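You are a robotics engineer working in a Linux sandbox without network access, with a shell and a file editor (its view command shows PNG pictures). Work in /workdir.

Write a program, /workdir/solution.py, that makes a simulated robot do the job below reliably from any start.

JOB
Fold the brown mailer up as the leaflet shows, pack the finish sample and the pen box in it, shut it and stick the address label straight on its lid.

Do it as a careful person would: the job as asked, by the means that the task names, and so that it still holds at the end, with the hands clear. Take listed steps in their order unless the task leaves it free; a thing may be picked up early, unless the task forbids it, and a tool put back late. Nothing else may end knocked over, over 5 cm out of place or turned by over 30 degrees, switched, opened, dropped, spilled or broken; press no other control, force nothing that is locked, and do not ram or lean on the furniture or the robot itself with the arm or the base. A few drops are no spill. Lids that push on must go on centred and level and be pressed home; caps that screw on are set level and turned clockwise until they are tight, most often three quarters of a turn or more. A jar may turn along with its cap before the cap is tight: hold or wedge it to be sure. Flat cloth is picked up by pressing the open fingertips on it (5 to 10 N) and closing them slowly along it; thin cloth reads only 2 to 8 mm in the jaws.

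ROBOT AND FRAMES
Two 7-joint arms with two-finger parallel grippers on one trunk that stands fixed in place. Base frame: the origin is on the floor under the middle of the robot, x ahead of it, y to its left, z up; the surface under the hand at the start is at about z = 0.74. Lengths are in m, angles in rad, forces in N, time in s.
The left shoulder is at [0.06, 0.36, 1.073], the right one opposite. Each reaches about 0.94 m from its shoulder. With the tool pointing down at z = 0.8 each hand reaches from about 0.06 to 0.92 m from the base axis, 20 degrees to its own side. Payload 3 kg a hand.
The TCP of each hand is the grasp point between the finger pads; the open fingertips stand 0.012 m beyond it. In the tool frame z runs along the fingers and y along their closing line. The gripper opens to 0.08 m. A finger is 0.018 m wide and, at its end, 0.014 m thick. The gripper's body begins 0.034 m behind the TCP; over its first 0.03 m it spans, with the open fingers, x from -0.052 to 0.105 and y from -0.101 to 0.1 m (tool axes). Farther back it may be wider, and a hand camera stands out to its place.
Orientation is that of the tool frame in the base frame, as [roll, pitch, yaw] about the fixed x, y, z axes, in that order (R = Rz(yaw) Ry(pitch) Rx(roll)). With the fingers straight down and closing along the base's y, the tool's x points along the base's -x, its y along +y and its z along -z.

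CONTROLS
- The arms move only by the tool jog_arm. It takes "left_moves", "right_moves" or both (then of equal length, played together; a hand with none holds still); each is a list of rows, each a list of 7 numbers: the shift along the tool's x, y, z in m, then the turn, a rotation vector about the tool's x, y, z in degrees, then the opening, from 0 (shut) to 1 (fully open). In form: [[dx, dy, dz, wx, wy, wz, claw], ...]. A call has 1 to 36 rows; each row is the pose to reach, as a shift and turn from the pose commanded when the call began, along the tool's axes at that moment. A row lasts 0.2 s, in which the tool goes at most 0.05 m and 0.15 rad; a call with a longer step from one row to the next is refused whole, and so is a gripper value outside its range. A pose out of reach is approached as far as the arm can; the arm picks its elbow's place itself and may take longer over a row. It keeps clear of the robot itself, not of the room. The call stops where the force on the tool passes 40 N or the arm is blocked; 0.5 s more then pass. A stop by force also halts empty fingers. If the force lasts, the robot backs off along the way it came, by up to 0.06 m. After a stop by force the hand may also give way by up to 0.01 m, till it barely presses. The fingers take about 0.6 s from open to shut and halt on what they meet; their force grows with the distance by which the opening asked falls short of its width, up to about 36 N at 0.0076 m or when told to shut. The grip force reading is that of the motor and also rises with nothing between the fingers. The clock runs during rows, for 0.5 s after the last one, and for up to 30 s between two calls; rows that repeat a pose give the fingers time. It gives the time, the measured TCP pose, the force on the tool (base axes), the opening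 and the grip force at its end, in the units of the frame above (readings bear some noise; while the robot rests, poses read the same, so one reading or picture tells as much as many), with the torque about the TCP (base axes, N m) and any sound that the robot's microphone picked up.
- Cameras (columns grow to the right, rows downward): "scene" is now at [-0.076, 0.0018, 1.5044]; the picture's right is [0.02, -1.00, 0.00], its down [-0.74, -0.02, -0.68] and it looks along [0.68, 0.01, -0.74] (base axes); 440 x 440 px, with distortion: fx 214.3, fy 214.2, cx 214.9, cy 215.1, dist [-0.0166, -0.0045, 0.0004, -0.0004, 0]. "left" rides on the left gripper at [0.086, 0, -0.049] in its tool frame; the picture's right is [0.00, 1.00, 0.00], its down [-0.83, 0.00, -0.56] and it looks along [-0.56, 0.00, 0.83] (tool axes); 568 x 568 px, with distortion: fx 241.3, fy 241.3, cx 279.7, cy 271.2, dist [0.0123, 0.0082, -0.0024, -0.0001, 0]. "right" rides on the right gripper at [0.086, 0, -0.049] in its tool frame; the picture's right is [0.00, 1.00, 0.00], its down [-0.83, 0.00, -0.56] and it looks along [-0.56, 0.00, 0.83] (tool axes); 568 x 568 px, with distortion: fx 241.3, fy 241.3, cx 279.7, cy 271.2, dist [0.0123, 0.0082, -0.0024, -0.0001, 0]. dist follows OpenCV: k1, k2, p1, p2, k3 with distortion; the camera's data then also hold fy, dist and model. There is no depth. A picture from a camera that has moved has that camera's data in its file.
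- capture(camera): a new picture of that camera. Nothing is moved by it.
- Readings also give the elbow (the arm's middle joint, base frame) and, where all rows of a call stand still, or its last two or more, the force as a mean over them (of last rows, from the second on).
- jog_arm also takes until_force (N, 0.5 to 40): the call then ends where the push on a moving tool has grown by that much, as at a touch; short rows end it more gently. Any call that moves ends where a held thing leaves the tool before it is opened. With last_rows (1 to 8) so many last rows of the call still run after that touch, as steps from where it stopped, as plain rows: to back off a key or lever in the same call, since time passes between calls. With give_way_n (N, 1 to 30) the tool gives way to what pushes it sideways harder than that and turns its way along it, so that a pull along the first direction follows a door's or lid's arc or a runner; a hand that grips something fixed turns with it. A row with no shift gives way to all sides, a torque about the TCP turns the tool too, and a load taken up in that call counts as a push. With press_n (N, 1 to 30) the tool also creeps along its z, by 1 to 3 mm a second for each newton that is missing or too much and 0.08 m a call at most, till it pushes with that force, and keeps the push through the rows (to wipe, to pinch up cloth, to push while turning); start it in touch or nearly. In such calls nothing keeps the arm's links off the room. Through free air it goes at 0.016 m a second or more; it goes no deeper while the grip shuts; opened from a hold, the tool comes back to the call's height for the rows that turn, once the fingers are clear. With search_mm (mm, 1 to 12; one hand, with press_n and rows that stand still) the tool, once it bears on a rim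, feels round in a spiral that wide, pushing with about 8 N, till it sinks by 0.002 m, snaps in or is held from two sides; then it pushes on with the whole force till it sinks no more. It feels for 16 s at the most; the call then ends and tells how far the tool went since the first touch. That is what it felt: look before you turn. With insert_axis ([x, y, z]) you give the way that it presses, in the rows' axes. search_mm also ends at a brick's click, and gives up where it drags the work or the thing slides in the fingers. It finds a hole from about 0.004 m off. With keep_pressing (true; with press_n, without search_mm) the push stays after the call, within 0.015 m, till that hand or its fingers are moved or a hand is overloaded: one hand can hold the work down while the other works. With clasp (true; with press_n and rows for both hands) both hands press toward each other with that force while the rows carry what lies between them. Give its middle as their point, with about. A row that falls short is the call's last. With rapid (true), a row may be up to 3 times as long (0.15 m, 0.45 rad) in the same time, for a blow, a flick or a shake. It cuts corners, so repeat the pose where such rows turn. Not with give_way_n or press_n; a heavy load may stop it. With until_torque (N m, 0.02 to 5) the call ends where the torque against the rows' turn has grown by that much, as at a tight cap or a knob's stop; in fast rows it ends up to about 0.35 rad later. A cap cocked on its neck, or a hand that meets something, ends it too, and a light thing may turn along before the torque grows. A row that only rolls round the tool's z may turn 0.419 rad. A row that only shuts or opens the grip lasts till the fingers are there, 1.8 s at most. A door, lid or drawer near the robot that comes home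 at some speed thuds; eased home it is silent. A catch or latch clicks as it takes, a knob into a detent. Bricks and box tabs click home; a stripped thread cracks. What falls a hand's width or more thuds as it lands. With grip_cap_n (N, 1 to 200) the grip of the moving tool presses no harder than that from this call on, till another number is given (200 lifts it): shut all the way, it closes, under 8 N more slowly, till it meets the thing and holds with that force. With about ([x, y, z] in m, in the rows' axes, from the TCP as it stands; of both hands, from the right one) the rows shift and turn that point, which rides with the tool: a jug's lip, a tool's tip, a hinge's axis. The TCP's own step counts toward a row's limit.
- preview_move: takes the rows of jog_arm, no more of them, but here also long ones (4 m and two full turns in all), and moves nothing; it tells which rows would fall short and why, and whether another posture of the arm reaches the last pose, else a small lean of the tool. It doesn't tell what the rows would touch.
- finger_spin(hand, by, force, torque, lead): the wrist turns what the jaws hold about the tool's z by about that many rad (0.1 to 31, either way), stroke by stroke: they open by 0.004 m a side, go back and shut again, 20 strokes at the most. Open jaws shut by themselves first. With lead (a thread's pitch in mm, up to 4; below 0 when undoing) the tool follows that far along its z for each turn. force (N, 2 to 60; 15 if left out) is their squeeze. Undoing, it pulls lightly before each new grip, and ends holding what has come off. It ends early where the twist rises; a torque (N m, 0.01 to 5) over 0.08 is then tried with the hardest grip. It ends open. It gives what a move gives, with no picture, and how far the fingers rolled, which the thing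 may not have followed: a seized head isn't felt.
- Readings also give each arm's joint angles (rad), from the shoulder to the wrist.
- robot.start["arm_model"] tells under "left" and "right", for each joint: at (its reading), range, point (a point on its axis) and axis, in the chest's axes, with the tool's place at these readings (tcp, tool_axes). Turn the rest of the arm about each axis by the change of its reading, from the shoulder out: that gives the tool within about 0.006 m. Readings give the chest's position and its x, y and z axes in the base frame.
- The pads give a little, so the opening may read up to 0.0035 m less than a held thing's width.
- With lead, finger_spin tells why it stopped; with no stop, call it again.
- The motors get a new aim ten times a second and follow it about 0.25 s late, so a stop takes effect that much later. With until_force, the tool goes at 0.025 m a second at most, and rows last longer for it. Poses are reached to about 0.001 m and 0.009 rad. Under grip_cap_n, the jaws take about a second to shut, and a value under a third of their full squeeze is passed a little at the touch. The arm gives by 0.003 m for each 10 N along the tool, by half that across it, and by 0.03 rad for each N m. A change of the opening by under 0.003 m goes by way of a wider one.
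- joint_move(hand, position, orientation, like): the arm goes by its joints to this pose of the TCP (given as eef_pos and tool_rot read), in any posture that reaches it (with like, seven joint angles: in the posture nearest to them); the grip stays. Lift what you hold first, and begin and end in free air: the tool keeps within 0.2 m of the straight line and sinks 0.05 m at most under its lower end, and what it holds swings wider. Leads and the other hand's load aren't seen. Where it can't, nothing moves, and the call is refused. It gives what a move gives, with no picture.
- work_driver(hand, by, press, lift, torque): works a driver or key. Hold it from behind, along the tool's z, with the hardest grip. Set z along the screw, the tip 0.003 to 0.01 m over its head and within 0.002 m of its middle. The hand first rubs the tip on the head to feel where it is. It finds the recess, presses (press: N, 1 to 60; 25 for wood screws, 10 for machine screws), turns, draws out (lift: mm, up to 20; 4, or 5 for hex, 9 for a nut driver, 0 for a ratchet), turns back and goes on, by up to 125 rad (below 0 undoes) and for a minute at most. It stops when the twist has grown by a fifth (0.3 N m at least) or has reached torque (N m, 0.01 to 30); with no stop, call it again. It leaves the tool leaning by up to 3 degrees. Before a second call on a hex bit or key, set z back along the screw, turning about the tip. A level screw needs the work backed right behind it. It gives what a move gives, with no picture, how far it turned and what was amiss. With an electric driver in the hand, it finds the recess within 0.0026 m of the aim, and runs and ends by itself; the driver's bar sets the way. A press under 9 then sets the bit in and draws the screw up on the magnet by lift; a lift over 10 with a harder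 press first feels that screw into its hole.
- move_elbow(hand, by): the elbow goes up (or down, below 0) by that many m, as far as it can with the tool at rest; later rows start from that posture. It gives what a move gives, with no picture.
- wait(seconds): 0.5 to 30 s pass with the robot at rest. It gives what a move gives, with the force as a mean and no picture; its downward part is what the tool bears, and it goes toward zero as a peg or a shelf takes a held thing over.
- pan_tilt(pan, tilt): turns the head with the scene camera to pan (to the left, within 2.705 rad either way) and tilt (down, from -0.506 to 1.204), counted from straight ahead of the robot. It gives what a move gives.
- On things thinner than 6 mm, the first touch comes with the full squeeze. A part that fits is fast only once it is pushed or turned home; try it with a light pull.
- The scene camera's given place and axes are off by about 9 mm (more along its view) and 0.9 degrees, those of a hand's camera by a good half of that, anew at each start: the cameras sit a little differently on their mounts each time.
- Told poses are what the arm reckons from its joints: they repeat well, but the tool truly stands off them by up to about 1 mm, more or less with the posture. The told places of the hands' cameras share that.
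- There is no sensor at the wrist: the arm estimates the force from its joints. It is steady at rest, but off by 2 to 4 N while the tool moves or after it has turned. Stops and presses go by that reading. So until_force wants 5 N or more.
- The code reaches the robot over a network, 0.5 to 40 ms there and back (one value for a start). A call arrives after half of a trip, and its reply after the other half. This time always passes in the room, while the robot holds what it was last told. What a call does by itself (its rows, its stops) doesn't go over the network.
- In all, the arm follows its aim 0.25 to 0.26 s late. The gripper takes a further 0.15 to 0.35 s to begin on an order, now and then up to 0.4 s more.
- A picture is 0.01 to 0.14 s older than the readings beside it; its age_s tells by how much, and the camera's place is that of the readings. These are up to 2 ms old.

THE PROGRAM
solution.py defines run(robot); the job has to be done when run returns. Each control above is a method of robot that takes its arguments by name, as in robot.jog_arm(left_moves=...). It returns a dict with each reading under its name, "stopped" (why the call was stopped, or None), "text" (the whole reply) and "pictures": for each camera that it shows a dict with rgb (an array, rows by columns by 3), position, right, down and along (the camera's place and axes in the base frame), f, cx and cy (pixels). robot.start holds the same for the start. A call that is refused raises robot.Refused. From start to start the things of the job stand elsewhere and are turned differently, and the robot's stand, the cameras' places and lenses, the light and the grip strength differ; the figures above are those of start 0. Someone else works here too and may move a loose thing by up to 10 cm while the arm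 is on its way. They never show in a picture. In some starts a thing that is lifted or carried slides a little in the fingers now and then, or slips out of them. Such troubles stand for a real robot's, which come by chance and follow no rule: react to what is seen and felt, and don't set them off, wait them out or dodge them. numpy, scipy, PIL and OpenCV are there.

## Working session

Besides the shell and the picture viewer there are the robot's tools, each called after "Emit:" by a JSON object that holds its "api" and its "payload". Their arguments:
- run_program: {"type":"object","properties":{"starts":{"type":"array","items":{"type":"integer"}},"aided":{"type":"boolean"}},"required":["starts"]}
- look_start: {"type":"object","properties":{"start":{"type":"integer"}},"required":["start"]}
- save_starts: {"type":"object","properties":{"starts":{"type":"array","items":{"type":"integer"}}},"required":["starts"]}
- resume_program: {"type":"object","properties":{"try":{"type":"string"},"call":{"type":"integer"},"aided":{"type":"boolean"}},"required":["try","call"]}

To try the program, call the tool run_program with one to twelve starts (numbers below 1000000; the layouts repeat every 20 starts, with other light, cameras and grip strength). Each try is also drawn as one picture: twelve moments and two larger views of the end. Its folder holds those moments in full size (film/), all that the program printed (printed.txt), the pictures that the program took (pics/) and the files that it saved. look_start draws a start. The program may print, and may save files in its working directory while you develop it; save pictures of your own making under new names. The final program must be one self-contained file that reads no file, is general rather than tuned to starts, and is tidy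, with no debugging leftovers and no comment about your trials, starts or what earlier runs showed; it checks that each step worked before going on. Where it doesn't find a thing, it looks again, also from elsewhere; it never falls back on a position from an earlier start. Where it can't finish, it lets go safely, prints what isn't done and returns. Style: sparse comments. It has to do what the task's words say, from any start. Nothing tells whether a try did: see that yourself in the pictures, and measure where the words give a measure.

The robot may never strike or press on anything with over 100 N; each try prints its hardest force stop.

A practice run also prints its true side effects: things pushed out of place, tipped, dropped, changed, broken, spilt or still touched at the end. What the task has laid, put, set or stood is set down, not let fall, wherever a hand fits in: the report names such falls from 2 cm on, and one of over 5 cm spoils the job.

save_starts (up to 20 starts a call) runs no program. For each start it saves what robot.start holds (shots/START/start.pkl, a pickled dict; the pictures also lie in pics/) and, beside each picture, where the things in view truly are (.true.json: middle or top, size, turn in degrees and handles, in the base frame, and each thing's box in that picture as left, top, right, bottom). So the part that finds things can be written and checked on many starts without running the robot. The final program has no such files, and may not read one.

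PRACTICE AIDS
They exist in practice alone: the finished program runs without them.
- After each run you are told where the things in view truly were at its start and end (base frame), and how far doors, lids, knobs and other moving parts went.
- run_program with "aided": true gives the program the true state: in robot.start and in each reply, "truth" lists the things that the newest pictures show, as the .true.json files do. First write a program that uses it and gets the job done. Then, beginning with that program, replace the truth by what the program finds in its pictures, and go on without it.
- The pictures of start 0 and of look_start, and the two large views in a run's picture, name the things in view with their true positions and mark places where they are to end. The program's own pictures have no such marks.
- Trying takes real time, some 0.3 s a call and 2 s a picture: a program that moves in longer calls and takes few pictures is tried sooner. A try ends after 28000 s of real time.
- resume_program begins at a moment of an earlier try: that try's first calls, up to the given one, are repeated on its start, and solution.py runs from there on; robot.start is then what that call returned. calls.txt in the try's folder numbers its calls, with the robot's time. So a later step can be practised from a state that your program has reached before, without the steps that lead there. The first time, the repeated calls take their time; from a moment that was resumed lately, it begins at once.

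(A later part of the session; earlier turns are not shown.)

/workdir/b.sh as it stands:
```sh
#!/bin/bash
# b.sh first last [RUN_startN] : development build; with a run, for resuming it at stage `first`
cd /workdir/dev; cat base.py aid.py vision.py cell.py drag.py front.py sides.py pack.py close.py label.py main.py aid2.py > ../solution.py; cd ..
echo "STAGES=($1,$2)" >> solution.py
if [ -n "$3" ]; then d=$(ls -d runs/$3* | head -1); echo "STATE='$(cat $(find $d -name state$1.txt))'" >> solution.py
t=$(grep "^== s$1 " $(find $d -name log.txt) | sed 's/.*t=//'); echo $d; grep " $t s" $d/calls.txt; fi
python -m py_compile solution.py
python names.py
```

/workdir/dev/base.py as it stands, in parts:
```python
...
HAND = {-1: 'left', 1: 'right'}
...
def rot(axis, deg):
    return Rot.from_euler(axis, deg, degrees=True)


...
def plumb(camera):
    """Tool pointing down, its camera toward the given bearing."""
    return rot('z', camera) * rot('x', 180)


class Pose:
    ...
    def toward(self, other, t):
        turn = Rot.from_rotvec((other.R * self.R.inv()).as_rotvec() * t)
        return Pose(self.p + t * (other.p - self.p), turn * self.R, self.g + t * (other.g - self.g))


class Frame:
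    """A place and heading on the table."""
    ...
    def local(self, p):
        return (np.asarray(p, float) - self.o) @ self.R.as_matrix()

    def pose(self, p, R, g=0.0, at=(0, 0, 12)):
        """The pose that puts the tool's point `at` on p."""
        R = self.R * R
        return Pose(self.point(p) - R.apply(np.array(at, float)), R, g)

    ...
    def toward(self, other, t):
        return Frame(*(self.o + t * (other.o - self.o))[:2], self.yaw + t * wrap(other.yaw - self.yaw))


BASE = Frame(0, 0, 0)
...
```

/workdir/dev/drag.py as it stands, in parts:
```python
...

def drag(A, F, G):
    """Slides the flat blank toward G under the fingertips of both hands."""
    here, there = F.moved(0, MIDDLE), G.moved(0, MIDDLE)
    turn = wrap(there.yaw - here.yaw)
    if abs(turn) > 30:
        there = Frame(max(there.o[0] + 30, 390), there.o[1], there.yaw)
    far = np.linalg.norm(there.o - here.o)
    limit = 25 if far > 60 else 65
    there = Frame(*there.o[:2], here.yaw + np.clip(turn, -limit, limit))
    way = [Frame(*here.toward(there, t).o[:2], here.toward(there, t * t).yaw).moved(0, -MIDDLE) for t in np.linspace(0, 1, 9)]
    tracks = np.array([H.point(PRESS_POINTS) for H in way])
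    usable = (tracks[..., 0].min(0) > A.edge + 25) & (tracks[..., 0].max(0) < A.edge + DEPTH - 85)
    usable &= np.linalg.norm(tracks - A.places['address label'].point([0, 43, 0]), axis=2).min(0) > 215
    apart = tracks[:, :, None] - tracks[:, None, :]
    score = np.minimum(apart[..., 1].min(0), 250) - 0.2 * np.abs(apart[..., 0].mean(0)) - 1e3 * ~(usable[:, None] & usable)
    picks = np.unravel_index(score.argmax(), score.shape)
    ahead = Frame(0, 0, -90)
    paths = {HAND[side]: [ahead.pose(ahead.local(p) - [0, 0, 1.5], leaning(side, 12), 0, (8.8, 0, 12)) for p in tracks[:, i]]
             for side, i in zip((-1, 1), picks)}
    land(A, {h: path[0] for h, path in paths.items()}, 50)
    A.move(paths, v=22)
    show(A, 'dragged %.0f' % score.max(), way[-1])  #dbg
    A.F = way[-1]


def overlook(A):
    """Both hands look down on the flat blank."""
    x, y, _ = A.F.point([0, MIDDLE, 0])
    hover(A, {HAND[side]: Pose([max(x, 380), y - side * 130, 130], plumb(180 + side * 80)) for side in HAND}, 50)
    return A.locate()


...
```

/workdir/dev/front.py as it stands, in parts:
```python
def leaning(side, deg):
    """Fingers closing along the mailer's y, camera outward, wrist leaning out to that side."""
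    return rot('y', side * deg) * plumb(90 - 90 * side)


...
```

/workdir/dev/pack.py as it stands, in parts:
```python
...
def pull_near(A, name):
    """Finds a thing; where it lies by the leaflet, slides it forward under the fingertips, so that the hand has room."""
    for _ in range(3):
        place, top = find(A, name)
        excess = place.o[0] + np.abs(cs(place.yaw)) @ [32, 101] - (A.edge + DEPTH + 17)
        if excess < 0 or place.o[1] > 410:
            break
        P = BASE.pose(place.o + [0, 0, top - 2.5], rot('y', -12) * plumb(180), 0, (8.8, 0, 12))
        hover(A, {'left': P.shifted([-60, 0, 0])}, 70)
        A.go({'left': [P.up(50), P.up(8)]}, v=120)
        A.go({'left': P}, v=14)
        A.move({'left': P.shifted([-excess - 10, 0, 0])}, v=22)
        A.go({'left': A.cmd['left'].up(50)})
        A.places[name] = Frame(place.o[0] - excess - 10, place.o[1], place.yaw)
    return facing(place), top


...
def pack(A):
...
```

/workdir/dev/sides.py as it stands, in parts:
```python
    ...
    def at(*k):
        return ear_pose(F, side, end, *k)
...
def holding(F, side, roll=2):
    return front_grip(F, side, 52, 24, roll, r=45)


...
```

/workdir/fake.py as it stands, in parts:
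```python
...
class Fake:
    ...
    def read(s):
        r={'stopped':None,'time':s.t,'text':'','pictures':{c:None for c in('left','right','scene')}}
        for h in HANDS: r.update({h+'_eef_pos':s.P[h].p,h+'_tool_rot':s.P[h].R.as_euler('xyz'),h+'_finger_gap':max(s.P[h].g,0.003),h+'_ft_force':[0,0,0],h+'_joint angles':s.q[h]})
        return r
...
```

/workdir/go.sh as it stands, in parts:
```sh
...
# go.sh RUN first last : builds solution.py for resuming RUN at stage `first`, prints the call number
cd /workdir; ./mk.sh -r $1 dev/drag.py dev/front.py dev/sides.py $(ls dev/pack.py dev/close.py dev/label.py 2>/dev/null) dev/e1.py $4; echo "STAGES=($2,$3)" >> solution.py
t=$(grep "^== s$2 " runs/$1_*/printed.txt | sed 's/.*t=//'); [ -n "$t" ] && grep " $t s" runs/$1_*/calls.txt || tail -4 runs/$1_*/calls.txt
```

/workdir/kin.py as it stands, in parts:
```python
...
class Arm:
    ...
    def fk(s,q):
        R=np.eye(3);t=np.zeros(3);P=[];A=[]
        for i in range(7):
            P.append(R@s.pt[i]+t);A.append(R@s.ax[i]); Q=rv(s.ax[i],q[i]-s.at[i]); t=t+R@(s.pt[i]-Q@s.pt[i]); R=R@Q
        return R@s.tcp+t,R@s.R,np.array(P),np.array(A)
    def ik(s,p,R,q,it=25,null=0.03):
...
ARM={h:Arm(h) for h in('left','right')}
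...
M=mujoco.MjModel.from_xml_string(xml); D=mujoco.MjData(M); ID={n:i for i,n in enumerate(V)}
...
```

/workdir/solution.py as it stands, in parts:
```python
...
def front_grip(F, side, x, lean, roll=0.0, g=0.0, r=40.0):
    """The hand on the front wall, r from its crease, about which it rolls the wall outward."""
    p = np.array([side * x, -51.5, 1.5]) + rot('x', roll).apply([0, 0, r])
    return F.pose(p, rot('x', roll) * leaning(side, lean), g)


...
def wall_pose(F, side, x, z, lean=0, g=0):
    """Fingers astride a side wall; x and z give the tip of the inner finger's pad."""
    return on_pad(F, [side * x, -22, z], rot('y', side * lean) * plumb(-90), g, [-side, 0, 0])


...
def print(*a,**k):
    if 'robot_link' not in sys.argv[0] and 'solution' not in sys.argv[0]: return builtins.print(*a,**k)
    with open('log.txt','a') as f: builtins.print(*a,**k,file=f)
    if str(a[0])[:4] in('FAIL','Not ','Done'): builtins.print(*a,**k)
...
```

```bash
cd /workdir; ./lg 072_start3 0 99 | grep -v "^pen\|^fin"; for s in 16 19; do ./lg 072_start$s | grep -E "^(loc|STOP|edge)"; done
```

```text
== s0 t=0.0
survey 0.97 [8.4, -8.1, 1.0, 0.6, -6.0, 1.0, 0.3, 0.1, -0.2, -0.1, -0.4, 1.1, -1.6, 6.4, 0.3, -0.3, -0.2, 0.1, -0.1]
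edge 295.2 [-3.2, -2.2, -12.6, -0.2, -0.1, 0.0, -0.1, -0.6]
== s1 t=8.6
add 0.55 0.99 top 75 (436 -309 -84) err -1.0 1.0 -0.3
carried t=63 M(576 43 1) 74/0  l(0 0 1|53.2) r(-2 0 2|80.1)
carried t=78 M(576 43 1) 74/0  l(0 -3 2|25.2) r(-2 0 1|80.1)
== s2 t=88.9
loc#14 t=94 0.86 d(-3.8 1.7 0.7) err(1.3 0.8 -0.3)
dragged 245 t=108 M(5 -9 1) 3/0  l(3 0 11|0.0)e(2 -2 4/0) r(1 -6 7|0.0)e(1 -2 4/1) SINGr[0.2,0.5,0.4,2.5,-0.1,0.0,-0.9]
loc#15 t=110 0.88 d(4.1 -8.4 3.3) err(-0.7 0.7 -0.1)
dragged 241 t=126 M(33 -4 1) 9/0  l(-9 3 17|0.0)e(-2 0 5/0) r(6 -5 10|0.0)e(2 0 4/0) SINGr[0.5,0.5,0.3,2.5,-0.1,0.0,-0.7]
loc#16 t=129 0.83 d(30.8 -4.2 8.8) err(-0.9 0.1 -0.2)
dragged 245 t=145 M(40 13 2) 11/0  l(-9 0 16|0.0)e(0 2 5/0) r(6 4 9|0.0)e(1 1 5/0) SINGr[0.3,0.5,0.4,2.7,-0.0,-0.1,-0.9]
loc#17 t=147 0.90 d(40.3 11.9 10.7) err(0.2 -0.6 -0.5)
STOP 158.3 stopped in row 27 (left hand): the force on the tool passed its limit at 40 N (the reading [] []
dragged 236 t=158 M(3 9 2) 4/0  l(-4 -1 3|0.0) r(3 2 -1|0.0) SINGl[-0.0,0.4,0.4,2.7,0.9,0.1,-2.1] SINGr[0.4,0.5,0.3,2.5,0.0,0.0,-0.9]
loc#18 t=160 0.89 d(3.7 8.4 3.5) err(0.6 -1.5 -0.5)
dragged 248 t=169 M(0 5 2) 0/0  l(-3 8 18|0.0)e(0 3 4/0) r(6 8 9|0.0)e(1 5 4/1) SINGl[0.1,0.3,0.4,2.7,1.7,0.0,-2.8] SINGr[0.5,0.5,0.4,2.7,0.1,-0.1,-0.9]
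loc#19 t=170 0.80 d(0.2 2.2 0.2) err(0.2 -0.6 0.2)
== s3 t=170.3
under t=184 M(0 5 24) -0/15 BW=6 FW=2 L=9 l(-3 0 7|55.6)e(1 2 4/0) r(1 0 -3|54.2)
fgrip t=190 M(1 -6 12) -0/9 BW=8 FW=44 L=2 l(-3 0 0|55.6) r(2 1 -1|2.4)
STOP 193.4 stopped in row 9 (right hand): the force on the tool changed by as much as was asked; the  [] []
r34 t=193 M(1 1 2) -0/0 BW=0 FW=89 L=0 l(-3 0 0|55.6) r(-2 0 2|2.4)
f122 t=203 M(0 1 2) -0/1 FW=121 l(-3 0 -1|55.6) r(0 1 1|2.4)
loose t=208 M(0 10 2) -0/0 FW=71 l(-4 0 -2|37.8) r(-1 -1 -1|23.4)
== s4 t=209.0
tipped t=212 M(1 -1 3) 0/14 FW=92 l(-4 0 -1|37.8) r(0 0 2|2.8)
in t=214 M(1 -1 3) 0/14 BW=-3 L=-2 l(-4 1 -1|37.8) r(0 -1 2|2.8)
shut t=226 M(0 8 1) 0/0 BW=2 FW=70 L=7 TF=46 l(-5 0 0|2.4) r(-1 0 0|59.8)
STOP 230.5 stopped in row 14 (left hand): the force on the tool changed by as much as was asked; the  [] []
r21 t=230 M(-1 -1 2) 0/0 BW=0 L=0 TF=89 l(0 0 1|2.4) r(-1 0 0|59.8)
flap t=234 M(-1 0 2) 0/0 FW=90 TF=61 l(-1 -1 1|2.4) r(-1 1 0|2.8)
(45, 50, -8, 0.4) t=236 M(-1 -4 7) -0/7 BW=25 FW=106 L=14 TF=5 l(-2 4 1|2.4)e(-1 3 2/0) r(1 -7 0|2.8)e(0 -2 -1/1)
(86, 68, 3, 0.9) t=238 M(-1 -1 2) -0/0 BW=80 FW=87 L=8 TF=-20 l(2 0 2|2.4) r(-1 -1 0|2.8)
(42, 56, 2, 1) t=240 M(-1 0 2) 0/0 BW=40 FW=88 L=3 TF=13 l(0 0 0|2.4) r(0 -1 0|2.8)
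relaxed t=242 M(-2 -1 2) 0/0 FW=71 l(-1 0 0|2.4) r(0 1 0|29.7)
held t=247 M(-1 0 2) 0/0  l(0 -1 0|2.4) r(2 -7 20|57.7)e(0 0 8/0)
b100 t=249 M(-2 -1 4) 0/0 BW=96 L=5 ROW=-2 TF=-19 l(1 0 -1|2.4) r(1 -7 20|57.7)e(0 0 8/0)
b153 t=252 M(-2 -4 2) 1/1 L=18 RBE=-3 TF=-30 BW? l(2 2 3|2.8)e(1 2 1/1) r(1 -6 20|57.7)e(-1 1 8/1)
b84 t=265 M(-2 -2 4) 1/0 BW=78 L=5 RBE=-1 RIW=2 TF=0 l(-2 -3 1|2.4) r(0 -6 20|57.7)e(-1 1 8/0)
bfree t=267 M(-2 -2 2) 1/0 BW=78 RIW=0 l(0 -2 -1|50.0) r(0 -4 18|57.7)e(-1 1 8/0)
== s5 t=267.0
loc#20 t=275 0.86 d(-2.2 -2.8 0.5) err(0.1 -0.6 -0.5)
taken t=285 M(1 0 2) -0/0 FW=88 ROW=0 l(0 -3 1|0.0) r(1 -2 5|2.8)
carried t=286 M(0 1 2) 0/0  l(1 -2 0|0.0) r(0 -1 3|2.8)
== s6 t=286.4
loc#21 t=286 0.95 d(0.2 0.2 -0.0) err(0.2 -0.8 -0.0)
behind t=292 M(0 0 2) 0/0  l(5 0 0|71.4) r(-1 -1 2|2.8)
half t=294 M(1 1 1) 0/0 LFE=21 l(5 -2 2|71.4) r(1 0 3|2.8)
in t=296 M(1 0 2) 0/0 LFE=140 l(4 1 1|71.7) r(1 -1 2|2.8)
pinch t=298 M(0 1 2) -1/0 BW=76 LFE=172 l(7 -1 1|4.2) r(-1 -2 2|2.8)
free t=301 M(0 0 2) 0/0 LFE=95 l(7 -2 1|72.4) r(-1 -1 2|2.8)
behind t=303 M(0 0 2) 0/0  l(6 -1 0|72.4) r(0 -1 3|2.8)
half t=304 M(0 0 2) 0/0 BW=86 LBE=23 l(4 0 0|72.1) r(1 -1 3|2.8)
in t=306 M(1 1 2) 0/0 LBE=134 l(5 -3 0|72.4) r(0 0 2|2.8)
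pinch t=309 M(0 0 1) 0/0 BW=88 LBE=172 LLW=2 L=10 l(3 0 0|4.2) r(2 0 4|2.8)
free t=314 M(0 0 2) 0/0 BW=82 LBE? l(6 -1 2|72.1) r(0 1 4|2.8)
beside t=318 M(0 0 2) 0/0  l(4 -2 -1|78.0) r(0 0 4|2.8)
under t=320 M(-6 -2 25) 0/16 BW=78 FW=73 LBE=95 ROW=3 l(4 -2 -1|78.0) r(0 -1 0|2.8)
down t=322 M(0 0 2) 0/1 FW=88 LIW=5 LOW=35 LWT=6 ROW=1 l(5 -1 -3|78.4) r(2 -1 4|2.8)
up t=324 M(0 1 2) 0/0 LOW=89 L=5 l(4 -2 -1|78.4) r(0 -1 3|2.8)
over t=326 M(1 1 1) 0/0 BW=78 LBE=97 LIW=54 LWT=71 l(4 -3 7|49.7)e(0 0 2/0) r(2 -1 2|2.8)
off t=328 M(0 0 1) 0/0 LBE=88 LIW=24 LOW=47 LWT=34 l(6 0 0|0.0) r(1 -1 3|2.8)
== s7 t=328.1
loc#22 t=328 0.93 d(-0.5 0.8 0.1) err(-0.4 1.0 0.1) LIW=16/24
STOP 332.4 None ['row 16 (row 16: the arm would meet the other arm; short by 0.004 m and 0.087 rad)'] [[0.335, 0.267, 0.07, 2.571, 1.086, 0.337, -0.635]]
FAILED a move was cut short: out of reach
edge 244.8 [-3.1, 12.1, 2.1, 0.6, 0.2, 0.4, 0.1, -0.5]
loc#10 t=57 0.98 d(0.1 -0.1 0.1) err(-1.0 -0.5 0.1)
loc#11 t=74 0.83 d(-0.6 7.2 1.5) err(-1.6 0.0 -0.5)
loc#12 t=84 0.85 d(0.1 1.5 0.4) err(-0.9 0.3 -0.6)
STOP 109.2 stopped in row 9 (right hand): the force on the tool changed by as much as was asked; the  [] []
STOP 140.2 stopped in row 11 (left hand): the force on the tool changed by as much as was asked; the  [] []
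loc#13 t=188 0.97 d(2.5 -0.0 0.4) err(-0.6 0.5 0.4)
loc#14 t=199 0.92 d(-0.4 1.8 0.0) err(-1.4 0.5 0.0)
loc#15 t=240 0.92 d(0.5 -0.7 0.2) err(0.2 -0.2 0.2) LIW=18/26
STOP 244.7 None ['row 17 (row 17: the arm would meet the other arm; short by 0.004 m and 0.087 rad)'] [[0.377, 0.253, 0.04, 2.594, 1.141, 0.34, -0.672]]
edge 345.3 [-4.7, -11.4, -0.9, -0.1, -0.2, -0.1, -0.0, -0.5]
loc#11 t=72 0.98 d(-2.7 1.4 1.7) err(-0.7 0.4 -0.1)
STOP 86.5 stopped in row 14 (right hand): the force on the tool passed its limit at 40 N (the readin [] []
loc#12 t=88 0.96 d(15.0 -12.3 4.5) err(-0.9 0.6 -0.6)
loc#13 t=107 0.86 d(30.0 8.3 9.9) err(-2.3 -0.6 0.3)
loc#14 t=120 0.95 d(4.2 3.1 2.7) err(-0.9 -0.6 -0.3)
loc#15 t=129 0.95 d(-0.2 1.6 0.1) err(-1.2 -1.1 0.1)
STOP 152.7 stopped in row 9 (right hand): the force on the tool changed by as much as was asked; the  [] []
STOP 187.1 stopped in row 13 (left hand): the force on the tool changed by as much as was asked; the  [] []
loc#16 t=235 0.84 d(2.9 -2.1 0.9) err(-1.0 -0.9 -0.1)
loc#17 t=246 0.95 d(-0.6 -0.3 -0.1) err(-0.6 -1.3 -0.1)
loc#18 t=287 0.94 d(1.1 1.1 0.2) err(0.5 0.8 0.1) LIW=17/25
STOP 291.0 None ['row 17 (row 17: the arm would meet the other arm; short by 0.004 m and 0.087 rad)'] [[0.333, 0.271, 0.07, 2.569, 1.091, 0.342, -0.642]]
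```

```bash
cd /workdir && ./lg 072_start19 2 2; ./lg 072_start16 2 2; grep -n "8[0-9]\.[0-9] s" runs/072_start19/calls.txt; cat kin.py | head -60
cat > dev/tmp.py <<'E'
def probe_(A):
    F=A.F
    def rows(h,P):
        C=A.cmd[h]; inv=C.R.inv()
        return [np.r_[inv.apply(P.p-C.p)/1000,(inv*P.R).as_rotvec(degrees=True),P.g/80].tolist()]
    for x,lean in((52,24),(56,24),(52,28),(54,28),(52,32)):
        o=[]
        for k in((60,26,0,28),(52,42,8,37),(79.8,36,0,0),(79.8,14,0,0)):
            for d in range(-6,30,2):
                r=A.robot.preview_move(left_moves=rows('left',wall_pose(F,-1,k[0]-d,*k[1:])),right_moves=rows('right',front_grip(F,1,x,lean,2,r=45)))
                if 'meet' in r['text']: break
            o.append(d)
        print(x,lean,o)
    print(r['text'])
JOB=(('',[None]*7+[probe_]),)
E
./b.sh 7 7 072_start16; cat dev/tmp.py >> solution.py
```

```text
== s2 t=66.0
loc#11 t=72 0.98 d(-2.7 1.4 1.7) err(-0.7 0.4 -0.1)
STOP 86.5 stopped in row 14 (right hand): the force on the tool passed its limit at 40 N (the readin [] []
dragged 243 t=86 M(16 -13 1) 4/0  l(1 -3 5|0.0) r(-2 -1 0|14.0) SINGl[-0.5,0.5,0.5,2.6,-0.4,0.1,-1.2] SINGr[0.3,0.6,0.3,2.4,-0.1,0.1,-0.8]
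loc#12 t=88 0.96 d(15.0 -12.3 4.5) err(-0.9 0.6 -0.6)
dragged 248 t=105 M(33 10 2) 10/0  l(-3 -1 14|0.0)e(-2 2 5/0) r(4 -2 8|0.0)e(2 2 5/1) SINGr[0.2,0.5,0.4,2.5,-0.1,0.0,-0.9]
loc#13 t=107 0.86 d(30.0 8.3 9.9) err(-2.3 -0.6 0.3)
dragged 249 t=119 M(5 5 2) 3/0  l(1 -4 16|0.0)e(0 0 4/0) r(4 1 9|0.0)e(0 3 5/1) SINGr[0.2,0.5,0.4,2.6,-0.0,-0.0,-1.0]
loc#14 t=120 0.95 d(4.2 3.1 2.7) err(-0.9 -0.6 -0.3)
dragged 249 t=128 M(1 4 2) 0/0  l(4 5 17|0.0)e(0 4 5/1) r(3 3 10|0.0)e(0 3 5/1) SINGl[-0.3,0.4,0.5,2.8,-0.0,-0.1,-1.4] SINGr[0.4,0.5,0.3,2.6,-0.0,-0.0,-0.9]
loc#15 t=129 0.95 d(-0.2 1.6 0.1) err(-1.2 -1.1 0.1)
== s2 t=51.3
loc#10 t=57 0.98 d(0.1 -0.1 0.1) err(-1.0 -0.5 0.1)
dragged 249 t=72 M(0 8 1) 2/0  l(0 5 10|0.0)e(-1 2 4/0) r(1 3 11|0.0)e(0 3 4/0)
loc#11 t=74 0.83 d(-0.6 7.2 1.5) err(-1.6 0.0 -0.5)
dragged 250 t=81 M(1 2 2) 1/0  l(1 6 13|0.0)e(0 1 5/0) r(1 5 12|0.0)e(0 3 4/0)
loc#12 t=84 0.85 d(0.1 1.5 0.4) err(-0.9 0.3 -0.6)
47:47 83.2 s jog_arm
48:48 86.5 s jog_arm
49:49 88.5 s jog_arm
50:50 88.5 s capture
51:51 88.5 s capture
102:102 182.5 s jog_arm
103:103 184.0 s jog_arm
104:104 187.1 s jog_arm
105:105 188.4 s jog_arm
106:106 189.7 s jog_arm
160:160 280.6 s jog_arm
161:161 282.3 s jog_arm
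162:162 284.4 s jog_arm
163:163 286.1 s jog_arm
164:164 286.8 s jog_arm
165:165 286.8 s capture
166:166 286.8 s capture
import pickle,numpy as np,mujoco,cv2
from scipy.spatial.transform import Rotation as Rot
from scipy.spatial import ConvexHull
S=pickle.load(open('/workdir/shots/0/start.pkl','rb')); AM=S['arm_model']; CH=np.array([0,0,1.073])
def rv(a,t):
    K=np.array([[0,-a[2],a[1]],[a[2],0,-a[0]],[-a[1],a[0],0]]); return np.eye(3)+np.sin(t)*K+(1-np.cos(t))*K@K
class Arm:
    def __init__(s,h):
        m=AM[h]; s.h=h; s.at=np.array(m['at']); s.rng=np.array(m['range']); s.pt=np.array(m['point'])+CH
        s.ax=np.array(m['axis']); s.ax/=np.linalg.norm(s.ax,axis=1)[:,None]; s.tcp=np.array(m['tcp'])+CH; s.R=Rot.from_matrix(np.array(m['tool_axes']).T).as_matrix()
    def fk(s,q):
        R=np.eye(3);t=np.zeros(3);P=[];A=[]
        for i in range(7):
            P.append(R@s.pt[i]+t);A.append(R@s.ax[i]); Q=rv(s.ax[i],q[i]-s.at[i]); t=t+R@(s.pt[i]-Q@s.pt[i]); R=R@Q
        return R@s.tcp+t,R@s.R,np.array(P),np.array(A)
    def ik(s,p,R,q,it=25,null=0.03):
        q=q.copy(); mid=s.rng.mean(1); half=(s.rng[:,1]-s.rng[:,0])/2
        for k in range(it):
            t,Q,P,A=s.fk(q); e=np.r_[p-t,0.3*Rot.from_matrix(R@Q.T).as_rotvec()]
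            if k>2 and np.linalg.norm(e)<1e-4: break
            J=np.vstack([np.cross(A,t-P).T,0.3*A.T]); w=np.ones(7)
            for _ in range(2):
                Jw=J*w; Ji=Jw.T@np.linalg.inv(Jw@Jw.T+1e-4*np.eye(6)); d=Ji@e
                if k<2: d+=w*((np.eye(7)-Ji@Jw)@(-null*3*((q-mid)/half)**5))
                w=((q+d>=s.rng[:,0])&(q+d<=s.rng[:,1]))*w
            q=np.clip(q+d*min(1,0.3/max(abs(d).max(),1e-9)),*s.rng.T)
        return q,np.linalg.norm(e)
ARM={h:Arm(h) for h in('left','right')}
def box(x,y,z): return np.array([[a,b,c] for a in x for b in y for c in z],float)
def cyl(r,z,n=12): return np.array([[r*np.cos(a),r*np.sin(a),c] for a in np.arange(n)*2*np.pi/n for c in z])
cam=box((-12,12),(-12,12),(-22,2))@np.array([[-.83,0,-.56],[0,1,0],[-.56,0,.83]])+[83,0,-51]
HAND={'body':np.vstack([box((-17,17),(-92,92),[-34]),box((-20,20),(-101,101),[-46]),box((-26,26),(-101,101),[-85]),box((-31,31),(-40,40),[-90]),box((-22,22),(-97,97),[-108])]),
 'sbox':box((-52,-29),(-16,16),(-85,-41)),'cam':cam,'stalk':np.vstack([box([28],(-5,5),(-98,-86)),box([82],(-5,5),(-78,-66))]),
 'l7':cyl(44,(-100,-160)),'pilot':box((-22,22),(-90,90),(-145,-108)),'l6':cyl(50,(-155,-262))}
FING={'tip':box((-8.8,8.8),(0,13.8),(-6,12)),'fin':np.vstack([box((-9,9),(8,14),[-6]),box((-10.5,10.5),(10,26),(-24,-35))])}
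def mir(p): return [(-x,y) for x,y in p]
ear=[(80,54),(123,54),(127,57),(127,93),(102,107.5),(80,109)]
wing=[(72,114),(79,114.5),(92,122),(104,133),(114,146),(122.5,158),(122.5,187),(72,205)]
def rc(a,b,c,d): return [(a,c),(b,c),(b,d),(a,d)]
PAN={'B':(None,rc(-83,83,-51.5,51.5),None,None),'FW':('B',rc(-80,80,-110,-51.5),(0,-51.5),(-1,0)),'BW':('B',rc(-80,80,51.5,110.7),(0,51.5),(1,0)),
 'L':('BW',rc(-72,72,110.7,210.2),(0,110.7),(1,0)),'TF':('L',[(-68,210.2),(68,210.2),(68,244),(62,257),(49,263),(-49,263),(-62,257),(-68,244)],(0,210.2),(1,0))}
for n,s in(('R',1),('L',-1)):
    f=(lambda p:p) if s>0 else mir
    PAN[n+'LW']=('L',f(wing),(72*s,0),(0,-s)); PAN[n+'BE']=('BW',f(ear),(80*s,0),(0,-s)); PAN[n+'FE']=('FW',f([(x,-y) for x,y in ear]),(80*s,0),(0,-s))
    PAN[n+'OW']=('B',f(rc(83.2,142.3,-53,53)),(83.2*s,0),(0,-s)); PAN[n+'WT']=(n+'OW',f(rc(142.3,149.1,-49,49)),(142.3*s,0),(0,-s))
    PAN[n+'IW']=(n+'WT',f([(149.1,-49),(206,-46),(206,46),(149.1,49)]),(149.1*s,0),(0,-s))
def panels(ang):
    T={}
    for n,(par,poly,pv,ax) in PAN.items():
        if par is None: T[n]=(np.eye(3),np.zeros(3)); continue
        R,t=T[par]; Q=rv([*ax,0],np.radians(ang.get(n,0))); p=np.array([*pv,1.5])/1000; T[n]=(R@Q,t+R@(p-Q@p))
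    return T
V={n:np.array([[x,y,z] for x,y in v[1] for z in(0,3)])/1000 for n,v in PAN.items()}
def sph(r): return np.vstack([cyl(r,[0],8),cyl(r*.7,[-.7*r,.7*r],8),[[0,0,r],[0,0,-r]]])
for h in 'lr':
    for n,v in HAND.items(): V[h+'.'+n]=v/1000
    for n,v in FING.items(): V[h+'.'+n+'+']=v/1000; V[h+'.'+n+'-']=v*[1,-1,1]/1000
    V[h+'.j6']=cyl(50,(-45,125))/1000; V[h+'.fore']=np.vstack([sph(60)+[0,0,60],sph(60)+[0,0,380]])/1000
V['table']=box((0.0,1.0),(-.7,.7),(.70,.74)); V['feeder']=box((-.06,.06),(-.059,.059),(0,.075))
V['leaflet']=np.vstack([box((-.21,.21),(-.096,.096),[0]),box((-.21,.21),[0.0],[.265])])
runs/072_start16
142 240.5 s jog_arm
143 240.5 s capture
```

Emit:
{"api": "resume_program", "payload": {"try": "072_start16", "call": 142, "aided": true}}

```text
start 16: the program ran to its end; ended at 242 s after 333 calls; force stops 0; side effects: parcel front is still touched; picture: runs/073_start16/film.png
truly, at the start (base frame, m): brown mailer middle [0.455, 0.114, 0.741], turned -66.0 degrees; finish sample middle [0.369, 0.372, 0.748], turned 56.0 degrees; brown mailer inside top [0.458, 0.116, 0.743], turned -66.0 degrees; pen box middle [0.522, 0.359, 0.748], turned -124.0 degrees; address label middle [0.426, -0.245, 0.815], turned -100.0 degrees; leaflet middle [0.815, 0.008, 0.873], turned -94.0 degrees; brown mailer left lid wing middle [0.563, 0.265, 0.741], turned to 0.0 degrees (shut 90.0, open 0.0); brown mailer left back ear middle [0.485, 0.24, 0.741], turned to 0.0 degrees (shut 90.0, open 0.0); brown mailer right inner wall middle [0.528, -0.048, 0.741], turned to -0.0 degrees (shut 90.0, open 0.0); brown mailer left inner wall middle [0.382, 0.276, 0.741], turned to -0.0 degrees (shut 90.0, open 0.0); brown mailer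 right back ear middle [0.569, 0.053, 0.741], turned to 0.0 degrees (shut 90.0, open 0.0); brown mailer right wall top middle [0.514, -0.019, 0.741], turned to -0.0 degrees (shut 90.0, open 0.0); brown mailer right lid wing middle [0.64, 0.094, 0.741], turned to 0.0 degrees (shut 90.0, open 0.0); brown mailer left wall top middle [0.395, 0.247, 0.741], turned to -0.0 degrees (shut 90.0, open 0.0); brown mailer right outer wall middle [0.501, 0.011, 0.741], turned to -0.0 degrees (shut 90.0, open 0.0); brown mailer left outer wall middle [0.408, 0.217, 0.741], turned to -0.0 degrees (shut 90.0, open 0.0)
truly, at the end (base frame, m): brown mailer middle [0.471, 0.124, 0.742], turned -90.0 degrees; finish sample middle [0.589, 0.496, 0.748], turned 1.0 degrees; brown mailer inside top [0.475, 0.124, 0.743], turned -90.0 degrees; pen box middle [0.609, 0.497, 0.765], turned -90.0 degrees; address label middle [0.426, -0.245, 0.815], turned -100.0 degrees; brown mailer right front ear middle [0.418, 0.022, 0.77], turned to 0.1 degrees (shut 90.0, open 0.0); brown mailer front wall middle [0.418, 0.124, 0.771], turned to 87.2 degrees (shut 90.0, open 0.0); brown mailer left inner wall middle [0.471, 0.243, 0.819], turned to 26.1 degrees (shut 90.0, open 0.0); brown mailer left wall top middle [0.471, 0.249, 0.788], turned to 32.6 degrees (shut 90.0, open 0.0); brown mailer right outer wall middle [0.471, 0.011, 0.742], turned to 0.8 degrees (shut 90.0, open 0.0); brown mailer left outer wall middle [0.471, 0.228, 0.763], turned to 46.1 degrees (shut 90.0, open 0.0); brown mailer right wall top middle [0.471, -0.021, 0.743], turned to 0.5 degrees (shut 90.0, open 0.0); brown mailer left front ear middle [0.441, 0.203, 0.771], turned to 94.5 degrees (shut 90.0, open 0.0);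 brown mailer right back ear middle [0.53, 0.022, 0.769], turned to -1.1 degrees (shut 90.0, open 0.0); brown mailer left back ear middle [0.507, 0.205, 0.774], turned to 89.4 degrees (shut 90.0, open 0.0); brown mailer back wall middle [0.53, 0.124, 0.77], turned to 76.0 degrees (shut 90.0, open 0.0)
truly, parts that move: brown mailer left lid wing turns from 90 (shut) to 0 (open) degrees: 0 at the start, 0 to 2 on the way, 1.4 at the end; brown mailer left back ear turns from 90 (shut) to 0 (open) degrees: 0 at the start, -1.1 to 172 on the way, 89.4 at the end; brown mailer right inner wall turns from 90 (shut) to 0 (open) degrees: -0 at the start, -0 to 2.2 on the way, 0.4 at the end; brown mailer left inner wall turns from 90 (shut) to 0 (open) degrees: -0 at the start, -0 to 57.5 on the way, 26.1 at the end; brown mailer right back ear turns from 90 (shut) to 0 (open) degrees: 0 at the start, -7.7 to 0.4 on the way, -1.1 at the end; brown mailer right wall top turns from 90 (shut) to 0 (open) degrees: -0 at the start, -0 to 1.4 on the way, 0.5 at the end; brown mailer right lid wing turns from 90 (shut) to 0 (open) degrees: 0 at the start, 0 to 0.4 on the way, 0.3 at the end; brown mailer left wall top turns from 90 (shut) to 0 (open) degrees: -0 at the start, -0.3 to 67.6 on the way, 32.6 at the end
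```

```bash
cd /workdir && ./lg 073_start16; python - <<'E'
from kin import *
exec(open('dev/base.py').read())
def q6(h,p,R):
    a=ARM[h]; q=a.at.copy(); t,Q,_,_=a.fk(q); P=Pose(t,Rot.from_matrix(Q)); G=Pose(np.array([*p,756])/1000,R)
    for s in np.linspace(0,1,15): M=P.toward(G,s); q,e=a.ik(M.p,M.R.as_matrix(),q)
    return q[5]
for nm,R in(('out12',rot('x',12)*plumb(270)),('plumb',plumb(270)),('fwd12',rot('y',12)*plumb(180)),('fwd20',rot('y',20)*plumb(180))):
    print(nm)
    for y in(-40,-150,-280): print(y,[round(q6('right',(x,y),R),2) for x in(280,320,360,400,440,500,560,650)])
E
```

```text
== s7 t=240.5
52 24 [20, 8, 24, 26]
56 24 [24, 12, 28, 28]
52 28 [28, 28, 28, 28]
54 28 [28, 28, 28, 28]
52 32 [28, 28, 28, 28]
every row is in reach
== s8 t=240.5
out12
-40 [np.float64(-0.2), np.float64(-0.13), np.float64(-0.06), np.float64(0.01), np.float64(0.08), np.float64(0.19), np.float64(0.3), np.float64(0.49)]
-150 [np.float64(0.05), np.float64(-0.38), np.float64(-0.13), np.float64(-0.05), np.float64(0.03), np.float64(0.14), np.float64(0.25), np.float64(0.44)]
-280 [np.float64(0.24), np.float64(0.17), np.float64(0.1), np.float64(0.07), np.float64(0.09), np.float64(0.17), np.float64(0.27), np.float64(0.44)]
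plumb
-40 [np.float64(0.1), np.float64(0.14), np.float64(0.19), np.float64(0.24), np.float64(0.3), np.float64(0.39), np.float64(0.49), np.float64(0.65)]
-150 [np.float64(-0.08), np.float64(-0.02), np.float64(0.04), np.float64(0.11), np.float64(0.17), np.float64(0.27), np.float64(0.38), np.float64(0.55)]
-280 [np.float64(-0.02), np.float64(-0.16), np.float64(-0.08), np.float64(0.0), np.float64(0.08), np.float64(0.19), np.float64(0.3), np.float64(0.47)]
fwd12
-40 [np.float64(0.28), np.float64(0.34), np.float64(0.4), np.float64(0.46), np.float64(0.53), np.float64(0.63), np.float64(0.74), np.float64(0.94)]
-150 [np.float64(0.19), np.float64(0.25), np.float64(0.32), np.float64(0.38), np.float64(0.45), np.float64(0.55), np.float64(0.66), np.float64(0.84)]
-280 [np.float64(0.12), np.float64(0.19), np.float64(0.26), np.float64(0.33), np.float64(0.4), np.float64(0.5), np.float64(0.61), np.float64(0.79)]
fwd20
-40 [np.float64(0.45), np.float64(0.51), np.float64(0.57), np.float64(0.63), np.float64(0.7), np.float64(0.81), np.float64(0.93), np.float64(1.15)]
-150 [np.float64(0.38), np.float64(0.44), np.float64(0.51), np.float64(0.57), np.float64(0.64), np.float64(0.74), np.float64(0.86), np.float64(1.05)]
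-280 [np.float64(0.33), np.float64(0.4), np.float64(0.46), np.float64(0.53), np.float64(0.6), np.float64(0.7), np.float64(0.81), np.float64(1.0)]
```

```bash
cd /workdir && ./lg 072_start3 1 1 | head -8; python - <<'E'
s=open('dev/drag.py').read()
s=s.replace("""    ahead = Frame(0, 0, -90)
    paths = {HAND[side]: [ahead.pose(ahead.local(p) - [0, 0, 1.5], leaning(side, 12), 0, (8.8, 0, 12)) for p in tracks[:, i]]
             for side, i in zip((-1, 1), picks)}
""","""    paths = {HAND[side]: [BASE.pose(p - [0, 0, 1.5], sliding(side), 0, (-8.8, 0, 12)) for p in tracks[:, i]]
             for side, i in zip(HAND, picks)}
""")
s=s.replace("DEPTH - 85","DEPTH - 65").replace("min(0), 250)","min(0), 290)")
s=s.replace("Pose([max(x, 380), y - side * 130, 130], plumb(180 + side * 80))","Pose([max(x - 40, 380), y - side * 150, 130], sliding(side))")
s=s.replace("def drag(A",'''def sliding(side):
    """Wrist leaning away from the robot, so that the hand never lines up with the forearm."""
    return rot('z', -15 * side) * rot('y', 13) * plumb(180)


def drag(A''')
open('dev/drag.py','w').write(s)
s=open('dev/sides.py').read()
s=s.replace("front_grip(F, side, 52, 24, roll, r=45)","front_grip(F, side, 52, 28, roll, r=45)")
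open('dev/sides.py','w').write(s)
s=open('dev/pack.py').read()
s=s.replace("- excess - 10","- excess - 20").replace("-excess - 10","-excess - 20")
open('dev/pack.py','w').write(s)
E
./b.sh 0 99
```

```text
== s1 t=8.6
add 0.55 0.99 top 75 (436 -309 -84) err -1.0 1.0 -0.3
pen 0.44 0.14 top 17 (618 209 -108) err 200.0 -77.0 33.1
fin 0.86 0.97 top 17 (655 294 -97) err 0.4 2.4 -0.8
pen 0.44 0.52 top 34 (590 207 -112) err 172.1 -78.9 29.1
fin 0.87 0.97 top 17 (621 300 -90) err -0.5 2.6 0.1
pen 0.43 0.56 top 34 (593 208 -111) err 175.3 -78.0 30.0
fin 0.91 0.99 top 17 (622 300 -90) err 0.2 3.0 0.1
```

Emit:
{"api": "run_program", "payload": {"starts": [16,19,11], "aided": true}}

```text
start 16: the program ran to its end; ended at 246 s after 148 calls; force stops 0; side effects: parcel front is still touched; parcel left inner is still touched; picture: runs/074_start16/film.png
truly, at the start (base frame, m): brown mailer middle [0.455, 0.114, 0.741], turned -66.0 degrees; finish sample middle [0.369, 0.372, 0.748], turned 56.0 degrees; brown mailer inside top [0.458, 0.116, 0.743], turned -66.0 degrees; pen box middle [0.522, 0.359, 0.748], turned -124.0 degrees; address label middle [0.426, -0.245, 0.815], turned -100.0 degrees; leaflet middle [0.815, 0.008, 0.873], turned -94.0 degrees; brown mailer left lid wing middle [0.563, 0.265, 0.741], turned to 0.0 degrees (shut 90.0, open 0.0); brown mailer left back ear middle [0.485, 0.24, 0.741], turned to 0.0 degrees (shut 90.0, open 0.0); brown mailer right inner wall middle [0.528, -0.048, 0.741], turned to -0.0 degrees (shut 90.0, open 0.0); brown mailer left inner wall middle [0.382, 0.276, 0.741], turned to -0.0 degrees (shut 90.0, open 0.0); brown mailer right back ear middle [0.569, 0.053, 0.741], turned to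 0.0 degrees (shut 90.0, open 0.0); brown mailer right wall top middle [0.514, -0.019, 0.741], turned to -0.0 degrees (shut 90.0, open 0.0); brown mailer right lid wing middle [0.64, 0.094, 0.741], turned to 0.0 degrees (shut 90.0, open 0.0); brown mailer left wall top middle [0.395, 0.247, 0.741], turned to -0.0 degrees (shut 90.0, open 0.0); brown mailer right outer wall middle [0.501, 0.011, 0.741], turned to -0.0 degrees (shut 90.0, open 0.0); brown mailer left outer wall middle [0.408, 0.217, 0.741], turned to -0.0 degrees (shut 90.0, open 0.0)
truly, at the end (base frame, m): brown mailer middle [0.471, 0.123, 0.742], turned -90.0 degrees; finish sample middle [0.59, 0.495, 0.748], turned 0.0 degrees; brown mailer inside top [0.475, 0.123, 0.743], turned -90.0 degrees; pen box middle [0.609, 0.496, 0.765], turned -90.0 degrees; address label middle [0.426, -0.245, 0.815], turned -100.0 degrees; brown mailer left wall top middle [0.471, 0.211, 0.802], turned to 64.8 degrees (shut 90.0, open 0.0); brown mailer left inner wall middle [0.471, 0.18, 0.797], turned to 44.9 degrees (shut 90.0, open 0.0); brown mailer left front ear middle [0.441, 0.202, 0.77], turned to 94.2 degrees (shut 90.0, open 0.0); brown mailer left outer wall middle [0.471, 0.21, 0.771], turned to 83.1 degrees (shut 90.0, open 0.0); brown mailer right front ear middle [0.418, 0.021, 0.77], turned to -0.1 degrees (shut 90.0, open 0.0); brown mailer front wall middle [0.418, 0.124, 0.771], turned to 87.7 degrees (shut 90.0, open 0.0); brown mailer left back ear middle [0.507, 0.204, 0.774], turned to 87.6 degrees (shut 90.0, open 0.0); brown mailer right outer wall middle [0.47, 0.01, 0.742], turned to 0.7 degrees (shut 90.0, open 0.0); brown mailer left lid wing middle [0.544, 0.217, 0.848], turned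 to 1.4 degrees (shut 90.0, open 0.0); brown mailer back wall middle [0.529, 0.123, 0.77], turned to 76.1 degrees (shut 90.0, open 0.0); brown mailer right wall top middle [0.47, -0.022, 0.742], turned to 0.3 degrees (shut 90.0, open 0.0)
truly, parts that move: brown mailer left lid wing turns from 90 (shut) to 0 (open) degrees: 0 at the start, 0 to 2.4 on the way, 1.4 at the end; brown mailer left back ear turns from 90 (shut) to 0 (open) degrees: 0 at the start, -1 to 172 on the way, 87.6 at the end; brown mailer right inner wall turns from 90 (shut) to 0 (open) degrees: -0 at the start, -0 to 1.3 on the way, 0.4 at the end; brown mailer left inner wall turns from 90 (shut) to 0 (open) degrees: -0 at the start, -0 to 56.6 on the way, 44.9 at the end; brown mailer right back ear turns from 90 (shut) to 0 (open) degrees: 0 at the start, -8 to 0.5 on the way, -0.9 at the end; brown mailer right wall top turns from 90 (shut) to 0 (open) degrees: -0 at the start, -0 to 1 on the way, 0.3 at the end; brown mailer right lid wing turns from 90 (shut) to 0 (open) degrees: 0 at the start, 0 to 0.6 on the way, 0.5 at the end; brown mailer left wall top turns from 90 (shut) to 0 (open) degrees: -0 at the start, -0.5 to 68.4 on the way, 64.8 at the end
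FAILED a move was cut short: out of reach

start 19: the program ran to its end; ended at 291 s after 171 calls; force stops 1, the hardest at 40 N; side effects: parcel front is still touched; parcel left side is still touched; parcel left inner is still touched; picture: runs/074_start19/film.png
truly, at the start (base frame, m): brown mailer middle [0.569, -0.123, 0.741], turned 18.0 degrees; finish sample middle [0.577, 0.19, 0.748], turned -26.0 degrees; brown mailer inside top [0.568, -0.119, 0.743], turned 18.0 degrees; pen box middle [0.731, 0.111, 0.748], turned -107.0 degrees; address label middle [0.599, -0.408, 0.815], turned -67.0 degrees; brown mailer right lid wing middle [0.607, 0.059, 0.741], turned to 0.0 degrees (shut 90.0, open 0.0); brown mailer tuck flap middle [0.495, 0.101, 0.741], turned to -0.0 degrees (shut 90.0, open 0.0); brown mailer lid middle [0.519, 0.029, 0.741], turned to -0.0 degrees (shut 90.0, open 0.0); brown mailer right back ear middle [0.641, -0.015, 0.741], turned to 0.0 degrees (shut 90.0, open 0.0); label feeder middle [0.639, -0.391, 0.777], turned -67.0 degrees; brown mailer back wall middle [0.543, -0.046, 0.741], turned to -0.0 degrees (shut 90.0, open 0.0); brown mailer left lid wing middle [0.43, 0.0, 0.741], turned to 0.0 degrees (shut 90.0, open 0.0); brown mailer right outer wall middle [0.676, -0.088, 0.741], turned to -0.0 degrees (shut 90.0, open 0.0); leaflet middle [0.881, -0.007, 0.873], turned -91.0 degrees; brown mailer right wall top middle [0.707, -0.077, 0.741], turned to -0.0 degrees (shut 90.0, open 0.0); brown mailer right inner wall middle [0.738, -0.067, 0.741], turned to -0.0 degrees (shut 90.0, open 0.0)
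truly, at the end (base frame, m): brown mailer middle [0.481, 0.123, 0.742], turned -90.0 degrees; finish sample middle [0.591, 0.45, 0.748], turned 0.0 degrees; brown mailer inside top [0.485, 0.123, 0.743], turned -90.0 degrees; pen box middle [0.61, 0.45, 0.765], turned -90.0 degrees; brown mailer left wall top middle [0.481, 0.21, 0.802], turned to 62.0 degrees (shut 90.0, open 0.0); brown mailer left inner wall middle [0.481, 0.179, 0.798], turned to 46.2 degrees (shut 90.0, open 0.0); brown mailer left front ear middle [0.451, 0.202, 0.771], turned to 94.8 degrees (shut 90.0, open 0.0); brown mailer left outer wall middle [0.481, 0.21, 0.771], turned to 83.9 degrees (shut 90.0, open 0.0); brown mailer right front ear middle [0.428, 0.021, 0.77], turned to -0.1 degrees (shut 90.0, open 0.0); brown mailer front wall middle [0.428, 0.124, 0.771], turned to 87.6 degrees (shut 90.0, open 0.0); brown mailer left back ear middle [0.518, 0.203, 0.774], turned to 89.4 degrees (shut 90.0, open 0.0); brown mailer right outer wall middle [0.481, 0.01, 0.742], turned to 0.7 degrees (shut 90.0, open 0.0); brown mailer left lid wing middle [0.555, 0.217, 0.848], turned to 1.4 degrees (shut 90.0, open 0.0); brown mailer back wall middle [0.54, 0.123, 0.77], turned to 75.7 degrees (shut 90.0, open 0.0); brown mailer right wall top middle [0.48, -0.022, 0.742], turned to 0.4 degrees (shut 90.0, open 0.0); brown mailer right back ear middle [0.539, 0.021, 0.769], turned to -1.0 degrees (shut 90.0, open 0.0)
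truly, parts that move: brown mailer right lid wing turns from 90 (shut) to 0 (open) degrees: 0 at the start, 0 to 0.5 on the way, 0.5 at the end; brown mailer tuck flap turns from 90 (shut) to 0 (open) degrees: -0 at the start, -30.7 to 89.1 on the way, 0.8 at the end; brown mailer lid turns from 90 (shut) to 0 (open) degrees: -0 at the start, -1.9 to 18.9 on the way, 5.5 at the end; brown mailer right back ear turns from 90 (shut) to 0 (open) degrees: 0 at the start, -7.5 to 0.3 on the way, -1 at the end; brown mailer back wall turns from 90 (shut) to 0 (open) degrees: -0 at the start, -2.9 to 95.9 on the way, 75.7 at the end; brown mailer left lid wing turns from 90 (shut) to 0 (open) degrees: 0 at the start, 0 to 2.3 on the way, 1.4 at the end; brown mailer right outer wall turns from 90 (shut) to 0 (open) degrees: -0 at the start, -1.6 to 2.5 on the way, 0.7 at the end; brown mailer right wall top turns from 90 (shut) to 0 (open) degrees: -0 at the start, -0.5 to 0.7 on the way, 0.4 at the end
FAILED a move was cut short: out of reach

start 11: the program ran to its end; ended at 177 s after 100 calls; force stops 1, the hardest at 40 N; side effects: parcel front is still touched; picture: runs/074_start11/film.png
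truly, at the start (base frame, m): brown mailer middle [0.557, 0.035, 0.741], turned 114.0 degrees; finish sample middle [0.468, 0.354, 0.748], turned -18.0 degrees; brown mailer inside top [0.553, 0.034, 0.743], turned 114.0 degrees; pen box middle [0.67, 0.307, 0.748], turned 99.0 degrees; address label middle [0.379, -0.281, 0.815], turned -82.0 degrees; brown mailer right inner wall middle [0.485, 0.198, 0.741], turned to -0.0 degrees (shut 90.0, open 0.0); brown mailer left inner wall middle [0.629, -0.127, 0.741], turned to -0.0 degrees (shut 90.0, open 0.0); brown mailer right wall top middle [0.498, 0.169, 0.741], turned to -0.0 degrees (shut 90.0, open 0.0); brown mailer left wall top middle [0.616, -0.098, 0.741], turned to -0.0 degrees (shut 90.0, open 0.0); brown mailer right outer wall middle [0.511, 0.139, 0.741], turned to -0.0 degrees (shut 90.0, open 0.0); leaflet middle [0.858, -0.082, 0.873], turned -87.0 degrees; brown mailer left outer wall middle [0.603, -0.068, 0.741], turned to -0.0 degrees (shut 90.0, open 0.0); brown mailer right front ear middle [0.588, 0.161, 0.741], turned to -0.0 degrees (shut 90.0, open 0.0); brown mailer left back ear middle [0.526, -0.091, 0.741], turned to 0.0 degrees (shut 90.0, open 0.0); brown mailer right back ear middle [0.443, 0.096, 0.741], turned to 0.0 degrees (shut 90.0, open 0.0); label feeder middle [0.422, -0.276, 0.777], turned -82.0 degrees
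truly, at the end (base frame, m): brown mailer middle [0.368, 0.08, 0.742], turned -90.0 degrees; finish sample middle [0.591, 0.45, 0.748], turned 0.0 degrees; brown mailer inside top [0.372, 0.08, 0.744], turned -90.0 degrees; pen box middle [0.611, 0.453, 0.765], turned -91.0 degrees; address label middle [0.379, -0.281, 0.815], turned -82.0 degrees; brown mailer front wall middle [0.33, 0.08, 0.769], turned to 117.4 degrees (shut 90.0, open 0.0); brown mailer right front ear middle [0.33, -0.022, 0.768], turned to 0.1 degrees (shut 90.0, open 0.0); brown mailer left lid wing middle [0.528, 0.174, 0.742], turned to 0.4 degrees (shut 90.0, open 0.0); brown mailer tuck flap middle [0.604, 0.081, 0.742], turned to 1.1 degrees (shut 90.0, open 0.0); brown mailer right outer wall middle [0.368, -0.033, 0.742], turned to 0.2 degrees (shut 90.0, open 0.0); brown mailer lid middle [0.528, 0.08, 0.742], turned to 0.1 degrees (shut 90.0, open 0.0); brown mailer back wall middle [0.449, 0.08, 0.742], turned to 0.9 degrees (shut 90.0, open 0.0); brown mailer right wall top middle [0.368, -0.066, 0.743], turned to 0.4 degrees (shut 90.0, open 0.0); brown mailer left front ear middle [0.329, 0.183, 0.768], turned to 0.1 degrees (shut 90.0, open 0.0); brown mailer right back ear middle [0.447, -0.022, 0.742], turned to 0.2 degrees (shut 90.0, open 0.0); brown mailer left outer wall middle [0.367, 0.193, 0.742], turned to 0.1 degrees (shut 90.0, open 0.0)
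truly, parts that move: brown mailer right inner wall turns from 90 (shut) to 0 (open) degrees: -0 at the start, -0 to 0.2 on the way, 0.1 at the end; brown mailer left inner wall turns from 90 (shut) to 0 (open) degrees: -0 at the start, -0 to 0.5 on the way, 0.1 at the end; brown mailer right wall top turns from 90 (shut) to 0 (open) degrees: -0 at the start, -0.1 to 0.4 on the way, 0.4 at the end; brown mailer left wall top turns from 90 (shut) to 0 (open) degrees: -0 at the start, -0.4 to -0 on the way, -0.2 at the end; brown mailer right outer wall turns from 90 (shut) to 0 (open) degrees: -0 at the start, -0.3 to 0.2 on the way, 0.2 at the end; brown mailer left outer wall turns from 90 (shut) to 0 (open) degrees: -0 at the start, -0.3 to 0.1 on the way, 0.1 at the end; brown mailer right front ear turns from 90 (shut) to 0 (open) degrees: -0 at the start, -0 to 0.1 on the way, 0.1 at the end; brown mailer left back ear turns from 90 (shut) to 0 (open) degrees: 0 at the start, 0 to 0.4 on the way, 0.4 at the end
FAILED a move was cut short: out of reach
```

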